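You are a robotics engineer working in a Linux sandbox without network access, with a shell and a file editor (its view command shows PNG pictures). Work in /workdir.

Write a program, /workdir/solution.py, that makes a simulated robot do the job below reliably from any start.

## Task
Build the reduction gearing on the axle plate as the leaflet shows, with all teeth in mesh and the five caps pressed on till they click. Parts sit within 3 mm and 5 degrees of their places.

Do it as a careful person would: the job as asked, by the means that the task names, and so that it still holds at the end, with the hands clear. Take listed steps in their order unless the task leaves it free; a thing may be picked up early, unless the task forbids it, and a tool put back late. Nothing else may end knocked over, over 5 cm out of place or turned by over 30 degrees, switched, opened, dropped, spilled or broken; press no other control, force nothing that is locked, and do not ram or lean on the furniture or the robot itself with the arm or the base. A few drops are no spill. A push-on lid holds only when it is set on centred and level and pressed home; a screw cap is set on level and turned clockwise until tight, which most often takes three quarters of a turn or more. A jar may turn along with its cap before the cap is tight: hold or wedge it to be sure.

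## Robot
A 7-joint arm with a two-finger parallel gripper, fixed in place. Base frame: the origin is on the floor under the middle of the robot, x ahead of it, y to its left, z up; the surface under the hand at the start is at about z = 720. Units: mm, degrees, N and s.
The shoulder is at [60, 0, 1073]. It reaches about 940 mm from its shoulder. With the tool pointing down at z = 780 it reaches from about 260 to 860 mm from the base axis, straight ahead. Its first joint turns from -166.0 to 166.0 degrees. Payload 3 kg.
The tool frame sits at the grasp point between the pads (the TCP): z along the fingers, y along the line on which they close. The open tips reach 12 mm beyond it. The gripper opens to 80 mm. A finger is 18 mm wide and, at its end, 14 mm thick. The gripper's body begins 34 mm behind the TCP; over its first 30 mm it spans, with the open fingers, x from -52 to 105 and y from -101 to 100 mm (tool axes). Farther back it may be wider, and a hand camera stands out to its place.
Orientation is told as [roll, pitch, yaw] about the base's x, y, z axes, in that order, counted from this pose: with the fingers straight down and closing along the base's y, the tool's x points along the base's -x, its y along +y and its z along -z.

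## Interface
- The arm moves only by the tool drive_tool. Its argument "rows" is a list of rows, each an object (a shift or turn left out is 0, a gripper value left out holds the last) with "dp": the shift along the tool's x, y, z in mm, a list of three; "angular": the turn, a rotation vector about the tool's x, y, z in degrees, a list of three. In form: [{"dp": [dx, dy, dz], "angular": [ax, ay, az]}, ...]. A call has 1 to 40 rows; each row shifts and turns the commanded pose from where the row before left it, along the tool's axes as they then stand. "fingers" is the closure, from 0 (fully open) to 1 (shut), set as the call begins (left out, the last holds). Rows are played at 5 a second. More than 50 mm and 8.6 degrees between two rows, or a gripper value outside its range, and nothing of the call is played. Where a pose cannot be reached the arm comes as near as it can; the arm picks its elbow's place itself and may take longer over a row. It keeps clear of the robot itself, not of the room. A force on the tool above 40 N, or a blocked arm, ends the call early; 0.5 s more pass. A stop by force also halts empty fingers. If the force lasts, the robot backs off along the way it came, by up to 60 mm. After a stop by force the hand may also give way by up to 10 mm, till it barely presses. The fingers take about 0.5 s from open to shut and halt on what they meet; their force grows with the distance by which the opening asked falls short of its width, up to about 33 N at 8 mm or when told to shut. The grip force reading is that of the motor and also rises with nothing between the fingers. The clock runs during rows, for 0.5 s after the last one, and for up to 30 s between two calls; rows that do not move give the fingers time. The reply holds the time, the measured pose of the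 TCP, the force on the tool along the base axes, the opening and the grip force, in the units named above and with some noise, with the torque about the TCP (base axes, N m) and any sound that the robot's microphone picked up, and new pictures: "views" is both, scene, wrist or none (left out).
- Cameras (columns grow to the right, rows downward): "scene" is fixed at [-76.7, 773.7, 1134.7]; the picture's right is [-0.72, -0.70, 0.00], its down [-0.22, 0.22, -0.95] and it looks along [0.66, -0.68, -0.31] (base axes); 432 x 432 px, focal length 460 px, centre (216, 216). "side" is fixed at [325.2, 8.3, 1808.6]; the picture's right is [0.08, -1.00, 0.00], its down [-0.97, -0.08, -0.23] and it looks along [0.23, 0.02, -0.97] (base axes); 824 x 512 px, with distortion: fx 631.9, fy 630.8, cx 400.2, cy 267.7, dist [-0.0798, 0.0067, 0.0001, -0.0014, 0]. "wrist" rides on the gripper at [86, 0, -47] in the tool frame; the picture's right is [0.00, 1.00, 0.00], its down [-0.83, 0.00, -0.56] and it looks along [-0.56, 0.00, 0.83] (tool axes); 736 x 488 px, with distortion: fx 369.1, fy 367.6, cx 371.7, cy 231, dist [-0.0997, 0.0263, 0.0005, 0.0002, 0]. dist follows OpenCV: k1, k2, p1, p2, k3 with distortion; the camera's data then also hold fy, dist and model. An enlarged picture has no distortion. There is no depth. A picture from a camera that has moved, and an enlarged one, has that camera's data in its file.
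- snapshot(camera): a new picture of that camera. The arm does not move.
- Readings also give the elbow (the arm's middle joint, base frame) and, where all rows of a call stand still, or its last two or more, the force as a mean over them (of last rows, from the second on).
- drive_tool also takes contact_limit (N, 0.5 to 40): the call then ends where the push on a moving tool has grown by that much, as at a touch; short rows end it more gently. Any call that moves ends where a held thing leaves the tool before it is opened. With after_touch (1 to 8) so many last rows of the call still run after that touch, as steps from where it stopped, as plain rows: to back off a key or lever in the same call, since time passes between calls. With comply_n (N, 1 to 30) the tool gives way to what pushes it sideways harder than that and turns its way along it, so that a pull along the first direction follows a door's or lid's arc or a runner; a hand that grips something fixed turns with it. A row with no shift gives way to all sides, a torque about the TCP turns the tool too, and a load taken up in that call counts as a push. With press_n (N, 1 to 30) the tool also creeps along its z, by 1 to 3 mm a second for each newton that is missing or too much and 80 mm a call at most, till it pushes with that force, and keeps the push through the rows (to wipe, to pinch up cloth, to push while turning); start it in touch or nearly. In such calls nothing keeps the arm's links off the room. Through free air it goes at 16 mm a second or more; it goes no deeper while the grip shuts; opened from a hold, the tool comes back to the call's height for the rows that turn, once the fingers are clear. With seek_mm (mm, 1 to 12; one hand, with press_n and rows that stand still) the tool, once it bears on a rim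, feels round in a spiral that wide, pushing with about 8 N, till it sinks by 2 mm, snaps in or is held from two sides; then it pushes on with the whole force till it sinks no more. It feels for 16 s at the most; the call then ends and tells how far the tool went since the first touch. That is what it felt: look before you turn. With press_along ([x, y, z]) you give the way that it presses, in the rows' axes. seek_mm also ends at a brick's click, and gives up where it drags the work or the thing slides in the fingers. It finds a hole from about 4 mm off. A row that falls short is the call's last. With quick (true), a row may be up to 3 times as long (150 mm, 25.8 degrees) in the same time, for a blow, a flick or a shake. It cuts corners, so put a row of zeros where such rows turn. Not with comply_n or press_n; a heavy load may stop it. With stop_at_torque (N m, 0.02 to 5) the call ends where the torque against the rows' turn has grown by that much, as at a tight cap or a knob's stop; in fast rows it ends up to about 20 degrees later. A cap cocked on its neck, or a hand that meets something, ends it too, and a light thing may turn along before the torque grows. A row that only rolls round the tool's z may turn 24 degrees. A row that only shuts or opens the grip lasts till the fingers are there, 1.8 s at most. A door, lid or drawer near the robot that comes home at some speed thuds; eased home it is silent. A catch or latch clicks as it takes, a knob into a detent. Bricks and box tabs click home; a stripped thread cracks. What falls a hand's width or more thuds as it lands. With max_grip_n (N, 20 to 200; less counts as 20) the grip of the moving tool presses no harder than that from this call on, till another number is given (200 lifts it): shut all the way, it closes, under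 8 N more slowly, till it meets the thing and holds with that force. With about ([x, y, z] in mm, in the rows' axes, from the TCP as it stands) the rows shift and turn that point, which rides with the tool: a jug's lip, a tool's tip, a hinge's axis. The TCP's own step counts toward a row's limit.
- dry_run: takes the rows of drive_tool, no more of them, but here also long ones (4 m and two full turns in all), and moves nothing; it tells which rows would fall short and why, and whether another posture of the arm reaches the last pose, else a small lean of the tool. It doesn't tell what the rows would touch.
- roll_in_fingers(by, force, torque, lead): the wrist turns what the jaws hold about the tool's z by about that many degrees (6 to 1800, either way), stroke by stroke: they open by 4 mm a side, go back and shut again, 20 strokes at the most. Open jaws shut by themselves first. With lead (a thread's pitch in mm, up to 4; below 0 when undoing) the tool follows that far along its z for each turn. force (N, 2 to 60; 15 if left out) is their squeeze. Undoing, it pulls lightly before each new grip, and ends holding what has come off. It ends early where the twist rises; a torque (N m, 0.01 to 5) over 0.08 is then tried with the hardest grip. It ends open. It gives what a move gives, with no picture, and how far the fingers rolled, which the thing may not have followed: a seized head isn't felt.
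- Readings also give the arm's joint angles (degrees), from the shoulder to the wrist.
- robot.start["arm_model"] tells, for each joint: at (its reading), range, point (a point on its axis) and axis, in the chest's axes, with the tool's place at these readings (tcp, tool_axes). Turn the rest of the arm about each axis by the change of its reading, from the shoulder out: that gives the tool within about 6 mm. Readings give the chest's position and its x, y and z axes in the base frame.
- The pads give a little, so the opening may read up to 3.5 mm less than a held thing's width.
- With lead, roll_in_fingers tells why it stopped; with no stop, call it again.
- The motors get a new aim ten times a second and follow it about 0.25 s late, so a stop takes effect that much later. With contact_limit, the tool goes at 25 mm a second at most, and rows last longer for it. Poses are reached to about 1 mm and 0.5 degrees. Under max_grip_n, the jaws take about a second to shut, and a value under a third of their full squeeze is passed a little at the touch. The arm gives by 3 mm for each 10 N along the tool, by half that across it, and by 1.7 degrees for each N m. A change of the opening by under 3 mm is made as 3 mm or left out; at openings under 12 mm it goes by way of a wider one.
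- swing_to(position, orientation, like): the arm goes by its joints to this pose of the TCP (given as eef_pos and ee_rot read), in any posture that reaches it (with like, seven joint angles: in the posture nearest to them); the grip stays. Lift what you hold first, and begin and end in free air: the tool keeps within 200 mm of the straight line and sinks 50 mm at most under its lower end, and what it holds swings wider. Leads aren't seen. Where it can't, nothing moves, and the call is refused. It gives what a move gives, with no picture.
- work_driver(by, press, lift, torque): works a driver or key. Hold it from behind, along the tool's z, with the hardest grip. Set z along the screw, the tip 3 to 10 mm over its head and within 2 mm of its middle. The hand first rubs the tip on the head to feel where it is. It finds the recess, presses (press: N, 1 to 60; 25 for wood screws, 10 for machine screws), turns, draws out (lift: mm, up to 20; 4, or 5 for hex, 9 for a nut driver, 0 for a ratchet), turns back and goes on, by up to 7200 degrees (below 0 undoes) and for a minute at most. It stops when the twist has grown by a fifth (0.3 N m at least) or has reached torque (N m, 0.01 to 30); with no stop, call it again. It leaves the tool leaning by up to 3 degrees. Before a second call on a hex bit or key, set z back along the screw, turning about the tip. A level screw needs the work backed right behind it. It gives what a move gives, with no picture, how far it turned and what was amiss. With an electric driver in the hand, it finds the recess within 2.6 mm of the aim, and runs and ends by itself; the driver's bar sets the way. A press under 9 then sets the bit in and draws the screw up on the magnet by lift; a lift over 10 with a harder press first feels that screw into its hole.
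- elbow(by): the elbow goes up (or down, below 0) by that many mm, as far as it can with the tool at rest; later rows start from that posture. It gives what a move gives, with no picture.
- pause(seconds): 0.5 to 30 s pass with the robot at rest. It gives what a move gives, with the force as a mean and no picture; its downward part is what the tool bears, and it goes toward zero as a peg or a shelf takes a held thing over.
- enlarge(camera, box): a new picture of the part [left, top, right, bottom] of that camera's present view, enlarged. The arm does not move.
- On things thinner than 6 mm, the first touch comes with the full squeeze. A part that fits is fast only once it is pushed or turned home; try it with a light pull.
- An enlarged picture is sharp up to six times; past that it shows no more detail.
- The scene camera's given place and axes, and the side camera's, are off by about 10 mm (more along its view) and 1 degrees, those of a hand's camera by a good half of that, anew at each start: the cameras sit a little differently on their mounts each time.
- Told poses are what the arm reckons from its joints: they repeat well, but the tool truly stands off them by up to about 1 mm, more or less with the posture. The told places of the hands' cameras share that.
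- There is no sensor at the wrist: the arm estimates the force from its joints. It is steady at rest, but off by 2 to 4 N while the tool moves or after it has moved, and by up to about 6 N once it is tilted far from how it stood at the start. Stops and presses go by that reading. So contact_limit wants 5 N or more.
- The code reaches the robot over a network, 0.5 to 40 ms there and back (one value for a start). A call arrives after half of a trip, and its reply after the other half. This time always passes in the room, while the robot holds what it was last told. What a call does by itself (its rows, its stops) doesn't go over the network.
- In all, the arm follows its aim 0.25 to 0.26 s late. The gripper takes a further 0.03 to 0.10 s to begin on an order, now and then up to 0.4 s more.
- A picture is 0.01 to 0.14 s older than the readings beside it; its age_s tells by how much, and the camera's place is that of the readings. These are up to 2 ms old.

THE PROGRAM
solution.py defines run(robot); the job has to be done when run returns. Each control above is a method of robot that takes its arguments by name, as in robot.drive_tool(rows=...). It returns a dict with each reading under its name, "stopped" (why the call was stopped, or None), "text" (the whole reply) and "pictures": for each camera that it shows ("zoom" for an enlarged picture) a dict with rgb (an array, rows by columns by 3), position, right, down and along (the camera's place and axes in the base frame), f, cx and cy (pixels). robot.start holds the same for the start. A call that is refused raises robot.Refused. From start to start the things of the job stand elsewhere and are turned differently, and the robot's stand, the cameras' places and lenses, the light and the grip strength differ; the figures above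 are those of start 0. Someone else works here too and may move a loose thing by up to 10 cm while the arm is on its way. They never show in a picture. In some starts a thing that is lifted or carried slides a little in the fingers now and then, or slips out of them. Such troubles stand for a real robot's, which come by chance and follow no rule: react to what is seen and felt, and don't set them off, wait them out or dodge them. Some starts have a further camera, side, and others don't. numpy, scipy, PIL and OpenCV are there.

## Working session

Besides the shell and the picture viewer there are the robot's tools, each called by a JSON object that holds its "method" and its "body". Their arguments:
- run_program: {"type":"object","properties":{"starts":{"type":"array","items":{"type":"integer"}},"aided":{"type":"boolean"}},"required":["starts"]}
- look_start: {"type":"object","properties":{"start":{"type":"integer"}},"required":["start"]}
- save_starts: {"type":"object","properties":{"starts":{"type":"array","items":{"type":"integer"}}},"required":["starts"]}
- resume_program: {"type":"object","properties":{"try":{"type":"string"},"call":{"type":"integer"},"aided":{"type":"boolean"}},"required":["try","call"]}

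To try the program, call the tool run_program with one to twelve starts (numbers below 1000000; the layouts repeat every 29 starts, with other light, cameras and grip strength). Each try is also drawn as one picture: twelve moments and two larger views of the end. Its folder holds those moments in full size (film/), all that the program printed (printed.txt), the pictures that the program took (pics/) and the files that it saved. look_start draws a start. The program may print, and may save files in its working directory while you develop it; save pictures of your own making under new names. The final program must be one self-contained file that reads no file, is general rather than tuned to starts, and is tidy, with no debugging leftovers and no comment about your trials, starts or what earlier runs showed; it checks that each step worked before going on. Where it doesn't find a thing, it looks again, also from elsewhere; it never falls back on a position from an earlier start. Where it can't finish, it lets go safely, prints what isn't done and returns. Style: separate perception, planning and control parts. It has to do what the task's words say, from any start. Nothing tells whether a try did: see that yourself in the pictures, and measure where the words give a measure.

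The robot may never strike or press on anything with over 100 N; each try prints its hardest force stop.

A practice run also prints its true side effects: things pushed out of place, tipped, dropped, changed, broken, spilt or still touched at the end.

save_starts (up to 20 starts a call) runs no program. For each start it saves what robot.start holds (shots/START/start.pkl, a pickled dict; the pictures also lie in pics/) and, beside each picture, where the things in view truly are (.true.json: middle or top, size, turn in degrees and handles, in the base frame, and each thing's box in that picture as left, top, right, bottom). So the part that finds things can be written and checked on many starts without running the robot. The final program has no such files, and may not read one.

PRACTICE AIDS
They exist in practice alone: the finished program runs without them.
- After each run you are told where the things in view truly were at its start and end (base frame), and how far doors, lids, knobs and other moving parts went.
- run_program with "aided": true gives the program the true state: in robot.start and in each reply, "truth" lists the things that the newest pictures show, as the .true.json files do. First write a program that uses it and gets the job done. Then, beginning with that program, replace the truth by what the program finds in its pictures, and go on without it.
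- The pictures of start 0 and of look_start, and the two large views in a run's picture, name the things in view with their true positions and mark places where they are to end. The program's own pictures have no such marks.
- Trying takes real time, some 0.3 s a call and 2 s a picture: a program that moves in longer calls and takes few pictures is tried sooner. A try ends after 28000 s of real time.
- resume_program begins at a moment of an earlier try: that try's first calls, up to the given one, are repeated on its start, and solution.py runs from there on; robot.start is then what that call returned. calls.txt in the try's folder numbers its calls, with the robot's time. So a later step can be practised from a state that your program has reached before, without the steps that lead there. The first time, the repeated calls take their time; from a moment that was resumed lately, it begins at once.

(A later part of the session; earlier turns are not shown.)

{"method": "run_program", "body": {"starts": [149,174,175,176,178,182,183,184,186,187]}}

```text
start 149: the program ran to its end; ended at 1487 s after 845 calls; force stops 0; side effects: none; picture: runs/030_start149/film.png
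truly, at the start (base frame, mm): axle plate middle [654.0, 204.0, 756.0], turned -90.0 degrees; short spacer middle [549.0, 262.0, 725.0], turned 101.0 degrees; short spacer middle [783.0, 296.0, 725.0], turned -16.0 degrees; medium spacer middle [789.0, 463.0, 729.0], turned -33.0 degrees; long spacer middle [549.0, 193.0, 733.0], turned 20.0 degrees; extra long spacer middle [744.0, 286.0, 737.0], turned 54.0 degrees; hand crank middle [699.0, 603.0, 749.0], turned -1.0 degrees; red gear middle [797.0, 23.0, 727.0], turned -70.0 degrees; yellow gear middle [613.0, -189.0, 727.0], turned -24.0 degrees; green gear middle [434.0, -43.0, 727.0], turned 130.0 degrees; blue gear middle [765.0, 218.0, 727.0], turned -85.0 degrees; axle cap middle [715.0, -14.0, 727.0], turned 106.0 degrees; axle cap middle [697.0, -116.0, 727.0], turned -90.0 degrees; axle cap middle [476.0, 143.0, 727.0], turned -160.0 degrees; axle cap middle [749.0, 131.0, 727.0], turned 52.0 degrees; axle cap middle [733.0, 65.0, 727.0], turned -127.0 degrees
truly, at the end (base frame, mm): axle plate middle [652.0, 186.0, 756.0], turned -88.0 degrees; short spacer middle [643.0, 238.0, 738.0], turned 144.0 degrees; short spacer middle [658.0, 209.0, 738.0], turned -109.0 degrees; medium spacer middle [645.0, 177.0, 742.0], turned 159.0 degrees; long spacer middle [661.0, 145.0, 746.0], turned 171.0 degrees; extra long spacer middle [647.0, 110.0, 750.0], turned -148.0 degrees; hand crank middle [642.0, 251.0, 772.0], turned -86.0 degrees; red gear middle [658.0, 209.0, 750.0], turned -21.0 degrees; yellow gear middle [645.0, 177.0, 758.0], turned 75.0 degrees; green gear middle [661.0, 144.0, 766.0], turned -168.0 degrees; blue gear middle [647.0, 109.0, 774.0], turned -38.0 degrees; axle cap middle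 [645.0, 177.0, 774.0], turned -177.0 degrees; axle cap middle [658.0, 209.0, 766.0], turned -11.0 degrees; axle cap middle [643.0, 238.0, 790.0], turned -108.0 degrees; axle cap middle [646.0, 109.0, 790.0], turned 103.0 degrees; axle cap middle [661.0, 145.0, 782.0], turned -38.0 degrees
The green gear for axle 4: the green gear is no longer between the fingers; looking again.
END left 0 views 160 real 1546 cpu 98 MB 332

start 174: the program ran to its end; ended at 1595 s after 874 calls; force stops 1, the hardest at 40 N; side effects: none; picture: runs/030_start174/film.png
truly, at the start (base frame, mm): axle plate middle [517.0, 14.0, 756.0], turned 168.0 degrees; short spacer middle [457.0, 301.0, 725.0], turned 34.0 degrees; short spacer middle [799.0, 397.0, 725.0], turned 0.0 degrees; medium spacer middle [399.0, 217.0, 729.0], turned -32.0 degrees; long spacer middle [732.0, 316.0, 733.0], turned -176.0 degrees; extra long spacer middle [712.0, 257.0, 737.0], turned 126.0 degrees; hand crank middle [473.0, 458.0, 749.0], turned -24.0 degrees; red gear middle [655.0, -162.0, 727.0], turned 102.0 degrees; yellow gear middle [540.0, -154.0, 727.0], turned -30.0 degrees; green gear middle [669.0, -278.0, 727.0], turned -170.0 degrees; blue gear middle [690.0, 133.0, 727.0], turned 33.0 degrees; axle cap middle [563.0, 163.0, 727.0], turned -93.0 degrees; axle cap middle [760.0, 87.0, 727.0], turned 95.0 degrees; axle cap middle [707.0, -128.0, 727.0], turned 36.0 degrees; axle cap middle [701.0, -54.0, 727.0], turned -43.0 degrees; axle cap middle [535.0, 126.0, 727.0], turned 49.0 degrees
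truly, at the end (base frame, mm): axle plate middle [517.0, 14.0, 756.0], turned 168.0 degrees; short spacer middle [570.0, 10.0, 738.0], turned -34.0 degrees; short spacer middle [538.0, 3.0, 738.0], turned -114.0 degrees; medium spacer middle [510.0, 24.0, 742.0], turned 156.0 degrees; long spacer middle [474.0, 15.0, 746.0], turned 163.0 degrees; extra long spacer middle [444.0, 38.0, 750.0], turned 132.0 degrees; hand crank middle [582.0, 8.0, 772.0], turned 168.0 degrees; red gear middle [538.0, 3.0, 750.0], turned 91.0 degrees; yellow gear middle [510.0, 23.0, 758.0], turned -49.0 degrees; green gear middle [475.0, 15.0, 766.0], turned -173.0 degrees; blue gear middle [444.0, 38.0, 774.0], turned 5.0 degrees; axle cap middle [538.0, 3.0, 766.0], turned -147.0 degrees; axle cap middle [444.0, 38.0, 791.0], turned 57.0 degrees; axle cap middle [475.0, 15.0, 782.0], turned 11.0 degrees; axle cap middle [510.0, 23.0, 774.0], turned -68.0 degrees; axle cap middle [569.0, 10.0, 790.0], turned 0.0 degrees
END left 0 views 171 real 1594 cpu 123 MB 372

start 175: the program ran to its end; ended at 1487 s after 916 calls; force stops 0; side effects: none; picture: runs/030_start175/film.png
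truly, at the start (base frame, mm): axle plate middle [680.0, 205.0, 756.0], turned -5.0 degrees; short spacer middle [739.0, 354.0, 725.0], turned 7.0 degrees; short spacer middle [489.0, 383.0, 725.0], turned 122.0 degrees; medium spacer middle [407.0, 206.0, 729.0], turned -155.0 degrees; long spacer middle [540.0, 248.0, 733.0], turned 68.0 degrees; extra long spacer middle [663.0, 310.0, 737.0], turned 143.0 degrees; hand crank middle [401.0, 371.0, 749.0], turned 104.0 degrees; red gear middle [576.0, 84.0, 727.0], turned 94.0 degrees; yellow gear middle [654.0, 72.0, 727.0], turned 15.0 degrees; green gear middle [502.0, 66.0, 727.0], turned -118.0 degrees; blue gear middle [584.0, -87.0, 727.0], turned 92.0 degrees; axle cap middle [429.0, 123.0, 727.0], turned -42.0 degrees; axle cap middle [641.0, -35.0, 727.0], turned 76.0 degrees; axle cap middle [484.0, -82.0, 727.0], turned 102.0 degrees; axle cap middle [646.0, -99.0, 727.0], turned -69.0 degrees; axle cap middle [664.0, -166.0, 727.0], turned 52.0 degrees
truly, at the end (base frame, mm): axle plate middle [680.0, 205.0, 756.0], turned -6.0 degrees; short spacer middle [658.0, 214.0, 738.0], turned -19.0 degrees; short spacer middle [628.0, 203.0, 738.0], turned 52.0 degrees; medium spacer middle [688.0, 197.0, 742.0], turned -130.0 degrees; long spacer middle [722.0, 209.0, 746.0], turned 106.0 degrees; extra long spacer middle [755.0, 189.0, 750.0], turned 153.0 degrees; hand crank middle [615.0, 205.0, 772.0], turned -7.0 degrees; red gear middle [658.0, 214.0, 750.0], turned 62.0 degrees; yellow gear middle [688.0, 197.0, 758.0], turned -23.0 degrees; green gear middle [722.0, 209.0, 766.0], turned -147.0 degrees; blue gear middle [756.0, 189.0, 774.0], turned 71.0 degrees; axle cap middle [658.0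, 214.0, 766.0], turned -105.0 degrees; axle cap middle [688.0, 197.0, 774.0], turned 58.0 degrees; axle cap middle [627.0, 203.0, 790.0], turned 92.0 degrees; axle cap middle [722.0, 209.0, 782.0], turned -84.0 degrees; axle cap middle [755.0, 189.0, 790.0], turned 47.0 degrees
The short spacer for axle 1: the short spacer is no longer between the fingers; looking again.
The axle cap for axle 1: the axle cap is no longer between the fingers; looking again.
END left 0 views 181 real 1525 cpu 105 MB 360

start 176: the program ran to its end; ended at 1326 s after 753 calls; force stops 0; side effects: none; picture: runs/030_start176/film.png
truly, at the start (base frame, mm): axle plate middle [605.0, 104.0, 756.0], turned -88.0 degrees; short spacer middle [458.0, 39.0, 725.0], turned 101.0 degrees; short spacer middle [762.0, 155.0, 725.0], turned -69.0 degrees; medium spacer middle [429.0, 302.0, 729.0], turned 50.0 degrees; long spacer middle [453.0, 146.0, 733.0], turned -79.0 degrees; extra long spacer middle [719.0, 363.0, 737.0], turned 50.0 degrees; hand crank middle [750.0, 433.0, 749.0], turned -156.0 degrees; red gear middle [636.0, -57.0, 727.0], turned -162.0 degrees; yellow gear middle [647.0, -208.0, 727.0], turned -131.0 degrees; green gear middle [612.0, -295.0, 727.0], turned 169.0 degrees; blue gear middle [758.0, -9.0, 727.0], turned 168.0 degrees; axle cap middle [697.0, 215.0, 727.0], turned -143.0 degrees; axle cap middle [717.0, -149.0, 727.0], turned 52.0 degrees; axle cap middle [776.0, -95.0, 727.0], turned -105.0 degrees; axle cap middle [350.0, -100.0, 727.0], turned 161.0 degrees; axle cap middle [695.0, 112.0, 727.0], turned 166.0 degrees
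truly, at the end (base frame, mm): axle plate middle [605.0, 104.0, 756.0], turned -88.0 degrees; short spacer middle [595.0, 156.0, 738.0], turned 172.0 degrees; short spacer middle [611.0, 127.0, 738.0], turned -146.0 degrees; medium spacer middle [597.0, 95.0, 742.0], turned 161.0 degrees; long spacer middle [614.0, 63.0, 746.0], turned 23.0 degrees; extra long spacer middle [599.0, 28.0, 750.0], turned 137.0 degrees; hand crank middle [595.0, 169.0, 772.0], turned -87.0 degrees; red gear middle [611.0, 127.0, 750.0], turned -75.0 degrees; yellow gear middle [597.0, 96.0, 758.0], turned -44.0 degrees; green gear middle [614.0, 63.0, 766.0], turned -109.0 degrees; blue gear middle [599.0, 28.0, 774.0], turned -135.0 degrees; axle cap middle [597.0, 95.0, 774.0], turned -101.0 degrees; axle cap middle [614.0, 63.0, 782.0], turned 138.0 degrees; axle cap middle [599.0, 27.0, 790.0], turned -26.0 degrees; axle cap middle [596.0, 156.0, 790.0], turned -128.0 degrees; axle cap middle [611.0, 127.0, 766.0], turned -111.0 degrees
END left 0 views 138 real 1416 cpu 102 MB 326

start 178: the program ran to its end; ended at 1546 s after 858 calls; force stops 0; side effects: none; picture: runs/030_start178/film.png
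truly, at the start (base frame, mm): axle plate middle [654.0, 205.0, 756.0], turned -90.0 degrees; short spacer middle [548.0, 262.0, 725.0], turned 101.0 degrees; short spacer middle [782.0, 296.0, 725.0], turned -16.0 degrees; medium spacer middle [789.0, 463.0, 729.0], turned -33.0 degrees; long spacer middle [549.0, 193.0, 733.0], turned 20.0 degrees; extra long spacer middle [744.0, 286.0, 737.0], turned 54.0 degrees; hand crank middle [699.0, 604.0, 749.0], turned -1.0 degrees; red gear middle [797.0, 23.0, 727.0], turned -70.0 degrees; yellow gear middle [613.0, -189.0, 727.0], turned -23.0 degrees; green gear middle [434.0, -43.0, 727.0], turned 130.0 degrees; blue gear middle [765.0, 218.0, 727.0], turned -85.0 degrees; axle cap middle [715.0, -13.0, 727.0], turned 106.0 degrees; axle cap middle [697.0, -115.0, 727.0], turned -90.0 degrees; axle cap middle [476.0, 143.0, 727.0], turned -160.0 degrees; axle cap middle [749.0, 132.0, 727.0], turned 52.0 degrees; axle cap middle [733.0, 65.0, 727.0], turned -127.0 degrees
truly, at the end (base frame, mm): axle plate middle [654.0, 205.0, 756.0], turned -90.0 degrees; short spacer middle [647.0, 257.0, 738.0], turned 141.0 degrees; short spacer middle [661.0, 227.0, 738.0], turned -106.0 degrees; medium spacer middle [646.0, 196.0, 742.0], turned 160.0 degrees; long spacer middle [662.0, 163.0, 746.0], turned 171.0 degrees; extra long spacer middle [646.0, 128.0, 750.0], turned -166.0 degrees; hand crank middle [647.0, 269.0, 772.0], turned -90.0 degrees; red gear middle [661.0, 227.0, 750.0], turned -23.0 degrees; yellow gear middle [647.0, 196.0, 758.0], turned 73.0 degrees; green gear middle [662.0, 163.0, 766.0], turned -172.0 degrees; blue gear middle [646.0, 128.0, 774.0], turned -40.0 degrees; axle cap middle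 [647.0, 196.0, 774.0], turned 172.0 degrees; axle cap middle [661.0, 227.0, 766.0], turned -13.0 degrees; axle cap middle [647.0, 257.0, 790.0], turned -114.0 degrees; axle cap middle [646.0, 128.0, 790.0], turned 114.0 degrees; axle cap middle [662.0, 163.0, 782.0], turned -42.0 degrees
END left 0 views 162 real 1566 cpu 110 MB 332

start 182: the program ran to its end; ended at 1291 s after 769 calls; force stops 0; side effects: none; picture: runs/030_start182/film.png
truly, at the start (base frame, mm): axle plate middle [604.0, 102.0, 756.0], turned -92.0 degrees; short spacer middle [618.0, 343.0, 731.0], turned -22.0 degrees; short spacer middle [506.0, 65.0, 725.0], turned -43.0 degrees; medium spacer middle [617.0, 379.0, 735.0], turned -146.0 degrees; long spacer middle [702.0, 175.0, 733.0], turned -138.0 degrees; extra long spacer middle [493.0, 487.0, 737.0], turned -18.0 degrees; hand crank middle [725.0, 91.0, 749.0], turned -155.0 degrees; red gear middle [594.0, -71.0, 727.0], turned 103.0 degrees; yellow gear middle [398.0, 81.0, 727.0], turned -14.0 degrees; green gear middle [522.0, -109.0, 727.0], turned 88.0 degrees; blue gear middle [720.0, -171.0, 727.0], turned -180.0 degrees; axle cap middle [764.0, 162.0, 727.0], turned 147.0 degrees; axle cap middle [701.0, -65.0, 727.0], turned 165.0 degrees; axle cap middle [506.0, -197.0, 727.0], turned -111.0 degrees; axle cap middle [541.0, -256.0, 727.0], turned -136.0 degrees; axle cap middle [748.0, 42.0, 727.0], turned 24.0 degrees
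truly, at the end (base frame, mm): axle plate middle [604.0, 102.0, 756.0], turned -92.0 degrees; short spacer middle [612.0, 124.0, 738.0], turned 121.0 degrees; short spacer middle [598.0, 154.0, 738.0], turned 11.0 degrees; medium spacer middle [596.0, 94.0, 742.0], turned -50.0 degrees; long spacer middle [610.0, 60.0, 746.0], turned 11.0 degrees; extra long spacer middle [593.0, 26.0, 750.0], turned 66.0 degrees; hand crank middle [599.0, 167.0, 772.0], turned -93.0 degrees; red gear middle [611.0, 124.0, 750.0], turned 155.0 degrees; yellow gear middle [596.0, 94.0, 758.0], turned 38.0 degrees; green gear middle [610.0, 60.0, 766.0], turned 158.0 degrees; blue gear middle [593.0, 26.0, 774.0], turned -112.0 degrees; axle cap middle [593.0, 26.0, 790.0], turned -144.0 degrees; axle cap middle [596.0, 94.0, 774.0], turned -121.0 degrees; axle cap middle [598.0, 154.0, 790.0], turned -23.0 degrees; axle cap middle [611.0, 125.0, 766.0], turned -42.0 degrees; axle cap middle [610.0, 60.0, 782.0], turned 83.0 degrees
The short spacer for axle 1: it doesn't show where it was; looking again.
END left 0 views 149 real 1329 cpu 67 MB 365

start 183: the program ran to its end; ended at 1196 s after 697 calls; force stops 0; side effects: none; picture: runs/030_start183/film.png
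truly, at the start (base frame, mm): axle plate middle [638.0, 65.0, 756.0], turned -89.0 degrees; short spacer middle [688.0, 365.0, 731.0], turned 56.0 degrees; short spacer middle [782.0, 222.0, 725.0], turned -146.0 degrees; medium spacer middle [543.0, 36.0, 729.0], turned -55.0 degrees; long spacer middle [581.0, -84.0, 733.0], turned 142.0 degrees; extra long spacer middle [491.0, 224.0, 737.0], turned 38.0 degrees; hand crank middle [778.0, 307.0, 749.0], turned 117.0 degrees; red gear middle [651.0, -184.0, 727.0], turned -6.0 degrees; yellow gear middle [767.0, -60.0, 727.0], turned -56.0 degrees; green gear middle [531.0, -152.0, 727.0], turned -104.0 degrees; blue gear middle [788.0, 99.0, 727.0], turned -173.0 degrees; axle cap middle [736.0, -214.0, 727.0], turned 177.0 degrees; axle cap middle [826.0, -257.0, 727.0], turned 79.0 degrees; axle cap middle [675.0, -72.0, 727.0], turned 154.0 degrees; axle cap middle [706.0, -319.0, 727.0], turned -140.0 degrees; axle cap middle [569.0, -281.0, 727.0], turned 102.0 degrees
truly, at the end (base frame, mm): axle plate middle [638.0, 65.0, 756.0], turned -89.0 degrees; short spacer middle [630.0, 117.0, 738.0], turned 101.0 degrees; short spacer middle [644.0, 88.0, 738.0], turned 145.0 degrees; medium spacer middle [630.0, 57.0, 742.0], turned 85.0 degrees; long spacer middle [646.0, 23.0, 746.0], turned -34.0 degrees; extra long spacer middle [631.0, -11.0, 750.0], turned 137.0 degrees; hand crank middle [629.0, 130.0, 772.0], turned -89.0 degrees; red gear middle [644.0, 88.0, 750.0], turned 68.0 degrees; yellow gear middle [630.0, 57.0, 758.0], turned 24.0 degrees; green gear middle [647.0, 24.0, 766.0], turned -10.0 degrees; blue gear middle [631.0, -11.0, 774.0], turned -100.0 degrees; axle cap middle [630.0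, 56.0, 774.0], turned -95.0 degrees; axle cap middle [631.0, -12.0, 790.0], turned -106.0 degrees; axle cap middle [644.0, 88.0, 766.0], turned -21.0 degrees; axle cap middle [646.0, 24.0, 782.0], turned -31.0 degrees; axle cap middle [630.0, 117.0, 790.0], turned -160.0 degrees
END left 0 views 128 real 1264 cpu 48 MB 328

start 184: the program ran to its end; ended at 1200 s after 678 calls; force stops 0; side effects: none; picture: runs/030_start184/film.png
truly, at the start (base frame, mm): axle plate middle [501.0, 171.0, 756.0], turned 167.0 degrees; short spacer middle [618.0, 477.0, 731.0], turned -164.0 degrees; short spacer middle [659.0, 228.0, 725.0], turned -73.0 degrees; medium spacer middle [501.0, 362.0, 729.0], turned 38.0 degrees; long spacer middle [693.0, 351.0, 733.0], turned -52.0 degrees; extra long spacer middle [702.0, 233.0, 737.0], turned 144.0 degrees; hand crank middle [708.0, 449.0, 749.0], turned -111.0 degrees; red gear middle [660.0, 23.0, 727.0], turned 3.0 degrees; yellow gear middle [666.0, -78.0, 727.0], turned -30.0 degrees; green gear middle [596.0, -186.0, 727.0], turned -110.0 degrees; blue gear middle [524.0, 26.0, 727.0], turned -10.0 degrees; axle cap middle [804.0, -185.0, 727.0], turned 173.0 degrees; axle cap middle [526.0, -214.0, 727.0], turned -137.0 degrees; axle cap middle [783.0, -135.0, 727.0], turned -49.0 degrees; axle cap middle [729.0, 84.0, 727.0], turned 114.0 degrees; axle cap middle [569.0, -81.0, 727.0], turned -143.0 degrees
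truly, at the end (base frame, mm): axle plate middle [501.0, 171.0, 756.0], turned 167.0 degrees; short spacer middle [521.0, 160.0, 738.0], turned -86.0 degrees; short spacer middle [553.0, 166.0, 738.0], turned -126.0 degrees; medium spacer middle [494.0, 181.0, 742.0], turned -124.0 degrees; long spacer middle [458.0, 173.0, 746.0], turned -56.0 degrees; extra long spacer middle [428.0, 197.0, 750.0], turned 144.0 degrees; hand crank middle [565.0, 163.0, 772.0], turned 167.0 degrees; red gear middle [521.0, 160.0, 750.0], turned -18.0 degrees; yellow gear middle [494.0, 181.0, 758.0], turned -57.0 degrees; green gear middle [459.0, 173.0, 766.0], turned -112.0 degrees; blue gear middle [428.0, 197.0, 774.0], turned -53.0 degrees; axle cap middle [428.0, 197.0, 790.0], turned 158.0 degrees; axle cap middle [553.0, 166.0, 790.0], turned -145.0 degrees; axle cap middle [458.0, 173.0, 782.0], turned -69.0 degrees; axle cap middle [494.0, 181.0, 774.0], turned 70.0 degrees; axle cap middle [521.0, 159.0, 766.0], turned -171.0 degrees
END left 0 views 124 real 1279 cpu 46 MB 320

start 186: the program ran to its end; ended at 1157 s after 688 calls; force stops 1, the hardest at 40 N; side effects: none; picture: runs/030_start186/film.png
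truly, at the start (base frame, mm): axle plate middle [590.0, 100.0, 756.0], turned -90.0 degrees; short spacer middle [394.0, 118.0, 725.0], turned -15.0 degrees; short spacer middle [769.0, 331.0, 725.0], turned 45.0 degrees; medium spacer middle [685.0, 4.0, 729.0], turned -123.0 degrees; long spacer middle [509.0, 422.0, 733.0], turned 46.0 degrees; extra long spacer middle [720.0, 288.0, 737.0], turned 53.0 degrees; hand crank middle [722.0, 201.0, 749.0], turned 18.0 degrees; red gear middle [736.0, 124.0, 727.0], turned -17.0 degrees; yellow gear middle [592.0, -67.0, 727.0], turned 64.0 degrees; green gear middle [604.0, -171.0, 727.0], turned -144.0 degrees; blue gear middle [439.0, -175.0, 727.0], turned -46.0 degrees; axle cap middle [725.0, 15.0, 727.0], turned 130.0 degrees; axle cap middle [500.0, 72.0, 727.0], turned 158.0 degrees; axle cap middle [673.0, -268.0, 727.0], turned 21.0 degrees; axle cap middle [598.0, -260.0, 727.0], turned 6.0 degrees; axle cap middle [720.0, -196.0, 727.0], turned 105.0 degrees
truly, at the end (base frame, mm): axle plate middle [590.0, 100.0, 756.0], turned -90.0 degrees; short spacer middle [583.0, 152.0, 738.0], turned 34.0 degrees; short spacer middle [597.0, 123.0, 738.0], turned -36.0 degrees; medium spacer middle [583.0, 92.0, 742.0], turned -42.0 degrees; long spacer middle [598.0, 58.0, 746.0], turned 112.0 degrees; extra long spacer middle [581.0, 23.0, 750.0], turned 143.0 degrees; hand crank middle [583.0, 165.0, 772.0], turned -89.0 degrees; red gear middle [597.0, 123.0, 750.0], turned 67.0 degrees; yellow gear middle [582.0, 91.0, 758.0], turned 105.0 degrees; green gear middle [598.0, 58.0, 766.0], turned -53.0 degrees; blue gear middle [581.0, 23.0, 774.0], turned 43.0 degrees; axle cap middle [598.0, 58.0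, 782.0], turned -165.0 degrees; axle cap middle [583.0, 152.0, 790.0], turned -105.0 degrees; axle cap middle [582.0, 91.0, 774.0], turned 119.0 degrees; axle cap middle [597.0, 123.0, 766.0], turned 102.0 degrees; axle cap middle [581.0, 23.0, 790.0], turned -172.0 degrees
END left 0 views 127 real 1247 cpu 52 MB 329

start 187: the program ran to its end; ended at 1413 s after 787 calls; force stops 0; side effects: none; picture: runs/030_start187/film.png
truly, at the start (base frame, mm): axle plate middle [573.0, -54.0, 756.0], turned 8.0 degrees; short spacer middle [893.0, 265.0, 725.0], turned -7.0 degrees; short spacer middle [530.0, 237.0, 725.0], turned -14.0 degrees; medium spacer middle [776.0, 75.0, 729.0], turned 58.0 degrees; long spacer middle [717.0, 88.0, 733.0], turned -124.0 degrees; extra long spacer middle [669.0, 402.0, 737.0], turned 118.0 degrees; hand crank middle [845.0, 297.0, 749.0], turned 82.0 degrees; red gear middle [699.0, -393.0, 727.0], turned 111.0 degrees; yellow gear middle [619.0, -420.0, 727.0], turned -115.0 degrees; green gear middle [742.0, -267.0, 727.0], turned 132.0 degrees; blue gear middle [792.0, -66.0, 727.0], turned 25.0 degrees; axle cap middle [848.0, 82.0, 727.0], turned -15.0 degrees; axle cap middle [792.0, 6.0, 727.0], turned -63.0 degrees; axle cap middle [854.0, -23.0, 727.0], turned -67.0 degrees; axle cap middle [816.0, -288.0, 727.0], turned -13.0 degrees; axle cap middle [814.0, -211.0, 727.0], turned 104.0 degrees
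truly, at the end (base frame, mm): axle plate middle [573.0, -54.0, 756.0], turned 8.0 degrees; short spacer middle [550.0, -50.0, 738.0], turned -129.0 degrees; short spacer middle [523.0, -68.0, 738.0], turned -58.0 degrees; medium spacer middle [583.0, -61.0, 742.0], turned 107.0 degrees; long spacer middle [614.0, -41.0, 746.0], turned -106.0 degrees; extra long spacer middle [651.0, -52.0, 750.0], turned 128.0 degrees; hand crank middle [510.0, -70.0, 772.0], turned 7.0 degrees; red gear middle [550.0, -51.0, 750.0], turned 147.0 degrees; yellow gear middle [583.0, -61.0, 758.0], turned -99.0 degrees; green gear middle [614.0, -41.0, 766.0], turned 136.0 degrees; blue gear middle [651.0, -52.0, 774.0], turned 16.0 degrees; axle cap middle [583.0, -61.0, 774.0], turned -35.0 degrees; axle cap middle [523.0, -68.0, 790.0], turned -73.0 degrees; axle cap middle [614.0, -41.0, 782.0], turned -102.0 degrees; axle cap middle [651.0, -52.0, 790.0], turned 68.0 degrees; axle cap middle [550.0, -51.0, 766.0], turned 95.0 degrees
END left 0 views 137 real 1494 cpu 66 MB 333
```

```bash
cd /workdir; for r in 174 186; do echo == $r; grep -B4 -A3 "passed its limit" runs/030_start$r/out.txt | cut -c1-190; done; echo; grep "press\|HEARD" runs/030_start174/out.txt | cut -c1-150; echo == 149; grep -n "plate \|STEP\|looking again" runs/030_start149/out.txt | sed -n 18,42p | cut -c1-120
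```

```text
== 174
#139   held [-0.15  0.15 -0.32] [-0.1  0.4 -0.1] 0.94 26.2
#140   plate [-0.09 -0.17 -0.15] 720.2 -191.62 0.54
  realign [0.5 0.  0.2] [-0.2 -0.1 -0.1]
  down [ 0.2 -0.1  0.8] -0.2 4.0 [0.1 2.5 2.4] 26.2
  STOP stopped in row 2: the force on the tool passed its limit at 40 N (the readings are from after the stop); the c [442.6, 38.4, 785.7] [0.3, 1.7, -0.9]
#141   plate [ 0.55 -0.28 -0.34] 719.9 -191.7 0.59
  seated [ 0.05 -0.06 -0.07] -0.1 0.86
STEP hand crank 0
== 186
  realign [-0.7  0.2  0.3] [-0.   0.1 -0.1]
#76   held [ 0.23 -0.05  0.16] [0.  0.1 0. ] 0.96 14.4
#77   plate [ 0.16 -0.1  -0.03] 720.2 -90.26 0.57
  realign [-0.  -0.1  0.1] [-0.1  0.1 -0.3]
  STOP stopped in row 24: the force on the tool passed its limit at 40 N (the readings are from after the stop); the  [597.8, 58.4, 753.8] [-0.6, 0.6, -1.7]
  down [ 0.2 -0.   0.3] 0.1 4.0 [-0.5  0.6 -1.7] 14.4
#78   plate [-0.09 -0.01 -0.17] 720.0 -90.09 0.67
  seated [ 0.01  0.08 -0.1 ] 0.0 0.87

  HEARD snap [569.0, 10.6, 809.4] 1351.5
  press 1.4 0.3 [-2.6  0.3 14.6] 1 1
  HEARD snap [538.3, 2.9, 785.3] 1403.1
  press 1.4 0.1 [-3.2  1.1 20.1] 1 2
  HEARD snap [509.9, 23.5, 793.4] 1457.5
  press 1.2 0.0 [-4.   2.9 20.2] 1 3
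  HEARD snap [475.2, 15.3, 801.3] 1516.9
  press 1.5 -0.1 [-4.3  2.6 16.9] 1 4
  HEARD snap [443.3, 37.8, 810.8] 1568.6
  press 1.4 1.4 [ 0.   0.4 -0.9] 1 5
== 149
85:#91   plate [ 0.06  0.01 -0.13] 720.3 -89.72 0.56
87:STEP red gear 1
93:#94   plate [0.29 0.14 0.08] 720.3 -89.68 0.65
96:#95   plate [-0.14  0.37 -0.09] 720.2 -89.51 0.57
98:STEP yellow gear 2
104:#98   plate [-0.   -0.37  0.15] 720.4 -90.05 0.66
107:#99   plate [-0.35 -0.03  0.03] 720.4 -89.73 0.56
109:STEP green gear 3
115:#102   plate [ 0.1   0.39 -0.19] 720.2 -89.58 0.64
118:The green gear for axle 4: the green gear is no longer between the fingers; looking again.
119:STEP green gear 3
120:  find plate 0.23 0.54 [655. 187. 720.]
121:#115 #116 #117 plate [654.3 186.3 720.1] -88.66 0.46
123:#120 #121 #122 plate [654.2 186.2 720.1] -88.58 0.44
124:STEP blue gear 4
130:#125   plate [ 0.05  0.38 -0.17] 720.0 -88.93 0.43
133:#126   plate [ 0.04 -0.56  0.25] 720.2 -88.78 0.51
135:STEP hand crank 0
144:STEP hand crank 0
150:#133   plate [-0.52  0.8   0.17] 720.4 -88.63 0.46
157:#136   plate [-3.33  0.05  0.3 ] 720.7 -87.61 0.51
159:STEP axle cap 0
165:#139   plate [ 0.83 -0.67 -0.2 ] 720.5 -87.81 0.7
168:#140   plate [ 0.09 -0.05 -0.07] 720.4 -87.75 0.66
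172:STEP axle cap 1
```

```bash
cd /workdir && for r in 174 178; do echo == $r; grep "inspect\|STEP\|find plate" runs/030_start$r/out.txt | sed 's/array//; s/#[0-9]* //g' | head -36 | cut -c1-125; done
```

```text
== 174
STEP short spacer 0
inspect yellow 2961 [ 652. -595.  753.] 3 ('yellow gear', ([ 671.7, -614. ,  743.5]), 742.9, 85) 0.28
inspect blue 2520 [680. 132. 739.] 2 ('blue gear', ([690.1, 133. , 727.5]), 720.0, 0) 1.85
inspect yellow 2164 [ 534. -149.  740.] 2 ('yellow gear', ([ 540. , -153.7,  727.5]), 720.0, 0) 1.78
inspect black 2088 [476. 450. 751.] 2 ('hand crank', ([472.4, 458.1, 748. ]), 720.0, 0) 1.68
inspect green 1976 [ 659. -272.  738.] 2 ('green gear', ([ 669.5, -277.3,  727.4]), 719.9, 0) 1.71
inspect red 1399 [ 648. -160.  736.] 2 ('red gear', ([ 654.6, -161.5,  727.4]), 719.9, 0) 1.85
inspect yellow 766 [711. 257. 741.] 2 ('extra long spacer', ([711.4, 257.3, 737. ]), 720.0, 0) 1.86
inspect yellow 495 [ 494. -577.  764.] 3 ('short spacer', ([ 460.5, -610. ,  726.7]), 726.3, 85) 0.23
inspect yellow 441 [ 582. -597.  743.] 3 ('long spacer', ([ 590. , -622.8,  729.4]), 729.3, 90) 0.45
inspect yellow 440 [732. 317. 736.] 3 ('short spacer', ([755.3, 294.7, 726.6]), 721.6, 1) 0.02
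inspect yellow 275 [398. 216. 735.] 2 ('medium spacer', ([398.8, 216.8, 728.9]), 719.9, 0) 1.85
inspect yellow 235 [794. 395. 731.] 2 ('short spacer', ([797.1, 397.8, 725.9]), 720.9, 0) 1.84
inspect yellow 215 [455. 299. 732.] 2 ('short spacer', ([456.2, 300.9, 725.2]), 720.2, 0) 1.85
inspect black 166 [699. -54. 729.] 2 ('axle cap', ([700.9, -54. , 726.2]), 720.4, 0) 1.87
inspect black 166 [ 704. -128.  730.] 2 ('axle cap', ([ 706.8, -127.4,  726.1]), 720.3, 0) 1.79
inspect black 160 [758.  87. 729.] 2 ('axle cap', ([759.5,  87.3, 726.4]), 720.6, 0) 1.8
inspect black 159 [561. 161. 731.] 2 ('axle cap', ([562.3, 163. , 726.4]), 720.6, 0) 1.86
inspect black 150 [533. 125. 730.] 2 ('axle cap', ([534.4, 125.7, 725.9]), 720.1, 0) 1.87
inspect yellow 495 [ 494. -577.  764.] 3 ('long spacer', ([ 504.5, -610.4,  731.7]), 718.7, 3) 0.13
inspect yellow 441 [ 582. -597.  743.] 3 ('long spacer', ([ 575.7, -621.7,  732. ]), 719.0, 2) 0.44
inspect yellow 440 [732. 317. 736.] 3 ('long spacer', ([710. , 280.7, 732.5]), 719.5, 3) 0.02
inspect yellow 2961 [ 652. -595.  753.] 3 ('long spacer', ([ 670.2, -609.6,  732.7]), 719.7, 1) 0.33
inspect yellow 59 [ 548. -601.  731.] 3 ('long spacer', ([ 555.4, -628. ,  732.1]), 719.1, 1) 0.17
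STEP short spacer 1
inspect yellow 282 [438. 337. 725.] 2 ('short spacer', ([438.2, 337. , 725. ]), 720.0, 0) 1.86
STEP short spacer 1
STEP medium spacer 2
STEP long spacer 3
  find plate 0.66 0.65 [517.  14. 720.]
inspect yellow 443 [704. 383. 736.] 2 ('long spacer', ([705.5, 383.7, 732.7]), 719.7, 0) 1.84
STEP extra long spacer 4
STEP red gear 1
STEP yellow gear 2
STEP green gear 3
STEP blue gear 4
== 178
STEP short spacer 0
inspect blue 2932 [751. 213. 741.] 2 ('blue gear', ([764.9, 218.7, 727.7]), 720.2, 0) 1.8
inspect black 2508 [696. 593. 752.] 2 ('hand crank', ([698. , 603.8, 748.5]), 720.5, 0) 1.64
inspect yellow 1999 [ 608. -186.  737.] 2 ('yellow gear', ([ 612.4, -188.1,  728.8]), 721.3, 0) 1.76
inspect green 1735 [432. -43. 736.] 2 ('green gear', ([433.6, -43.4, 727.7]), 720.2, 0) 1.81
inspect red 1563 [785.  23. 737.] 2 ('red gear', ([796.4,  23.5, 727.5]), 720.0, 0) 1.87
inspect yellow 1176 [752. 287. 740.] 2 ('extra long spacer', ([743.9, 286.5, 738. ]), 721.0, 0) 1.73
inspect yellow 563 [ 398. -458.  766.] 3 ('medium spacer', ([ 402. , -470.2,  727.2]), 718.2, 1) 0.13
inspect yellow 452 [ 554. -451.  739.] 3 ('medium spacer', ([ 577. , -455.1,  727.9]), 718.9, 4) 0.42
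inspect yellow 423 [ 430. -423.  773.] 3 ('short spacer', ([ 448. , -454.6,  725.4]), 724.6, 81) 0.19
inspect yellow 380 [549. 193. 738.] 2 ('long spacer', ([548.6, 193.2, 733.6]), 720.6, 0) 1.88
inspect yellow 366 [ 698. -514.  759.] 3 ('medium spacer', ([ 705.5, -524.3,  728.4]), 719.4, 3) 0.22
inspect yellow 360 [788. 462. 733.] 2 ('medium spacer', ([788.6, 463.6, 729.6]), 720.6, 0) 1.9
inspect black 292 [ 644. -455.  752.] 3 ('axle cap', ([ 648.3, -492.4,  728.4]), 722.6, 1) 0.27
inspect black 263 [266.  -4. 753.] 3 ('axle cap', ([261.6, -31.7, 728.2]), 733.7, 161) 0.29
inspect black 186 [746. 132. 730.] 2 ('axle cap', ([748.9, 132.4, 726.9]), 721.1, 0) 1.8
inspect yellow 181 [548. 262. 730.] 2 ('short spacer', ([548. , 262.4, 725.5]), 720.5, 0) 1.85
inspect black 174 [731.  65. 730.] 2 ('axle cap', ([732.2,  65.9, 727.1]), 721.3, 0) 1.83
inspect black 172 [714. -13. 730.] 2 ('axle cap', ([715.1, -13.2, 726.8]), 721.0, 0) 1.84
inspect black 162 [ 695. -115.  730.] 2 ('axle cap', ([ 697.1, -115.1,  726.7]), 720.9, 0) 1.86
inspect black 151 [475. 142. 730.] 2 ('axle cap', ([475.8, 143.4, 726.7]), 720.9, 0) 1.86
inspect yellow 148 [ 649. -497.  735.] 3 ('short spacer', ([ 650.8, -499.6,  724.2]), 719.2, 1) 0.15
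inspect yellow 139 [ 357. -448.  765.] 3 ('short spacer', ([ 334.5, -451.4,  729.1]), 729.3, 92) 0.12
inspect yellow 109 [ 679. -498.  733.] 3 ('short spacer', ([ 693.5, -514.3,  724.5]), 719.5, 3) 0.26
inspect yellow 366 [ 698. -514.  759.] 3 ('short spacer', ([ 706. , -523.6,  726.8]), 721.8, 4) 0.16
inspect yellow 287 [777. 292. 733.] 2 ('short spacer', ([782.1, 296.6, 725.2]), 720.2, 0) 1.87
STEP short spacer 1
STEP medium spacer 2
inspect yellow 426 [491. 348. 730.] 2 ('medium spacer', ([491.4, 347.5, 729.5]), 720.5, 0) 1.88
STEP medium spacer 2
STEP long spacer 3
STEP extra long spacer 4
STEP red gear 1
STEP yellow gear 2
STEP green gear 3
STEP blue gear 4
```

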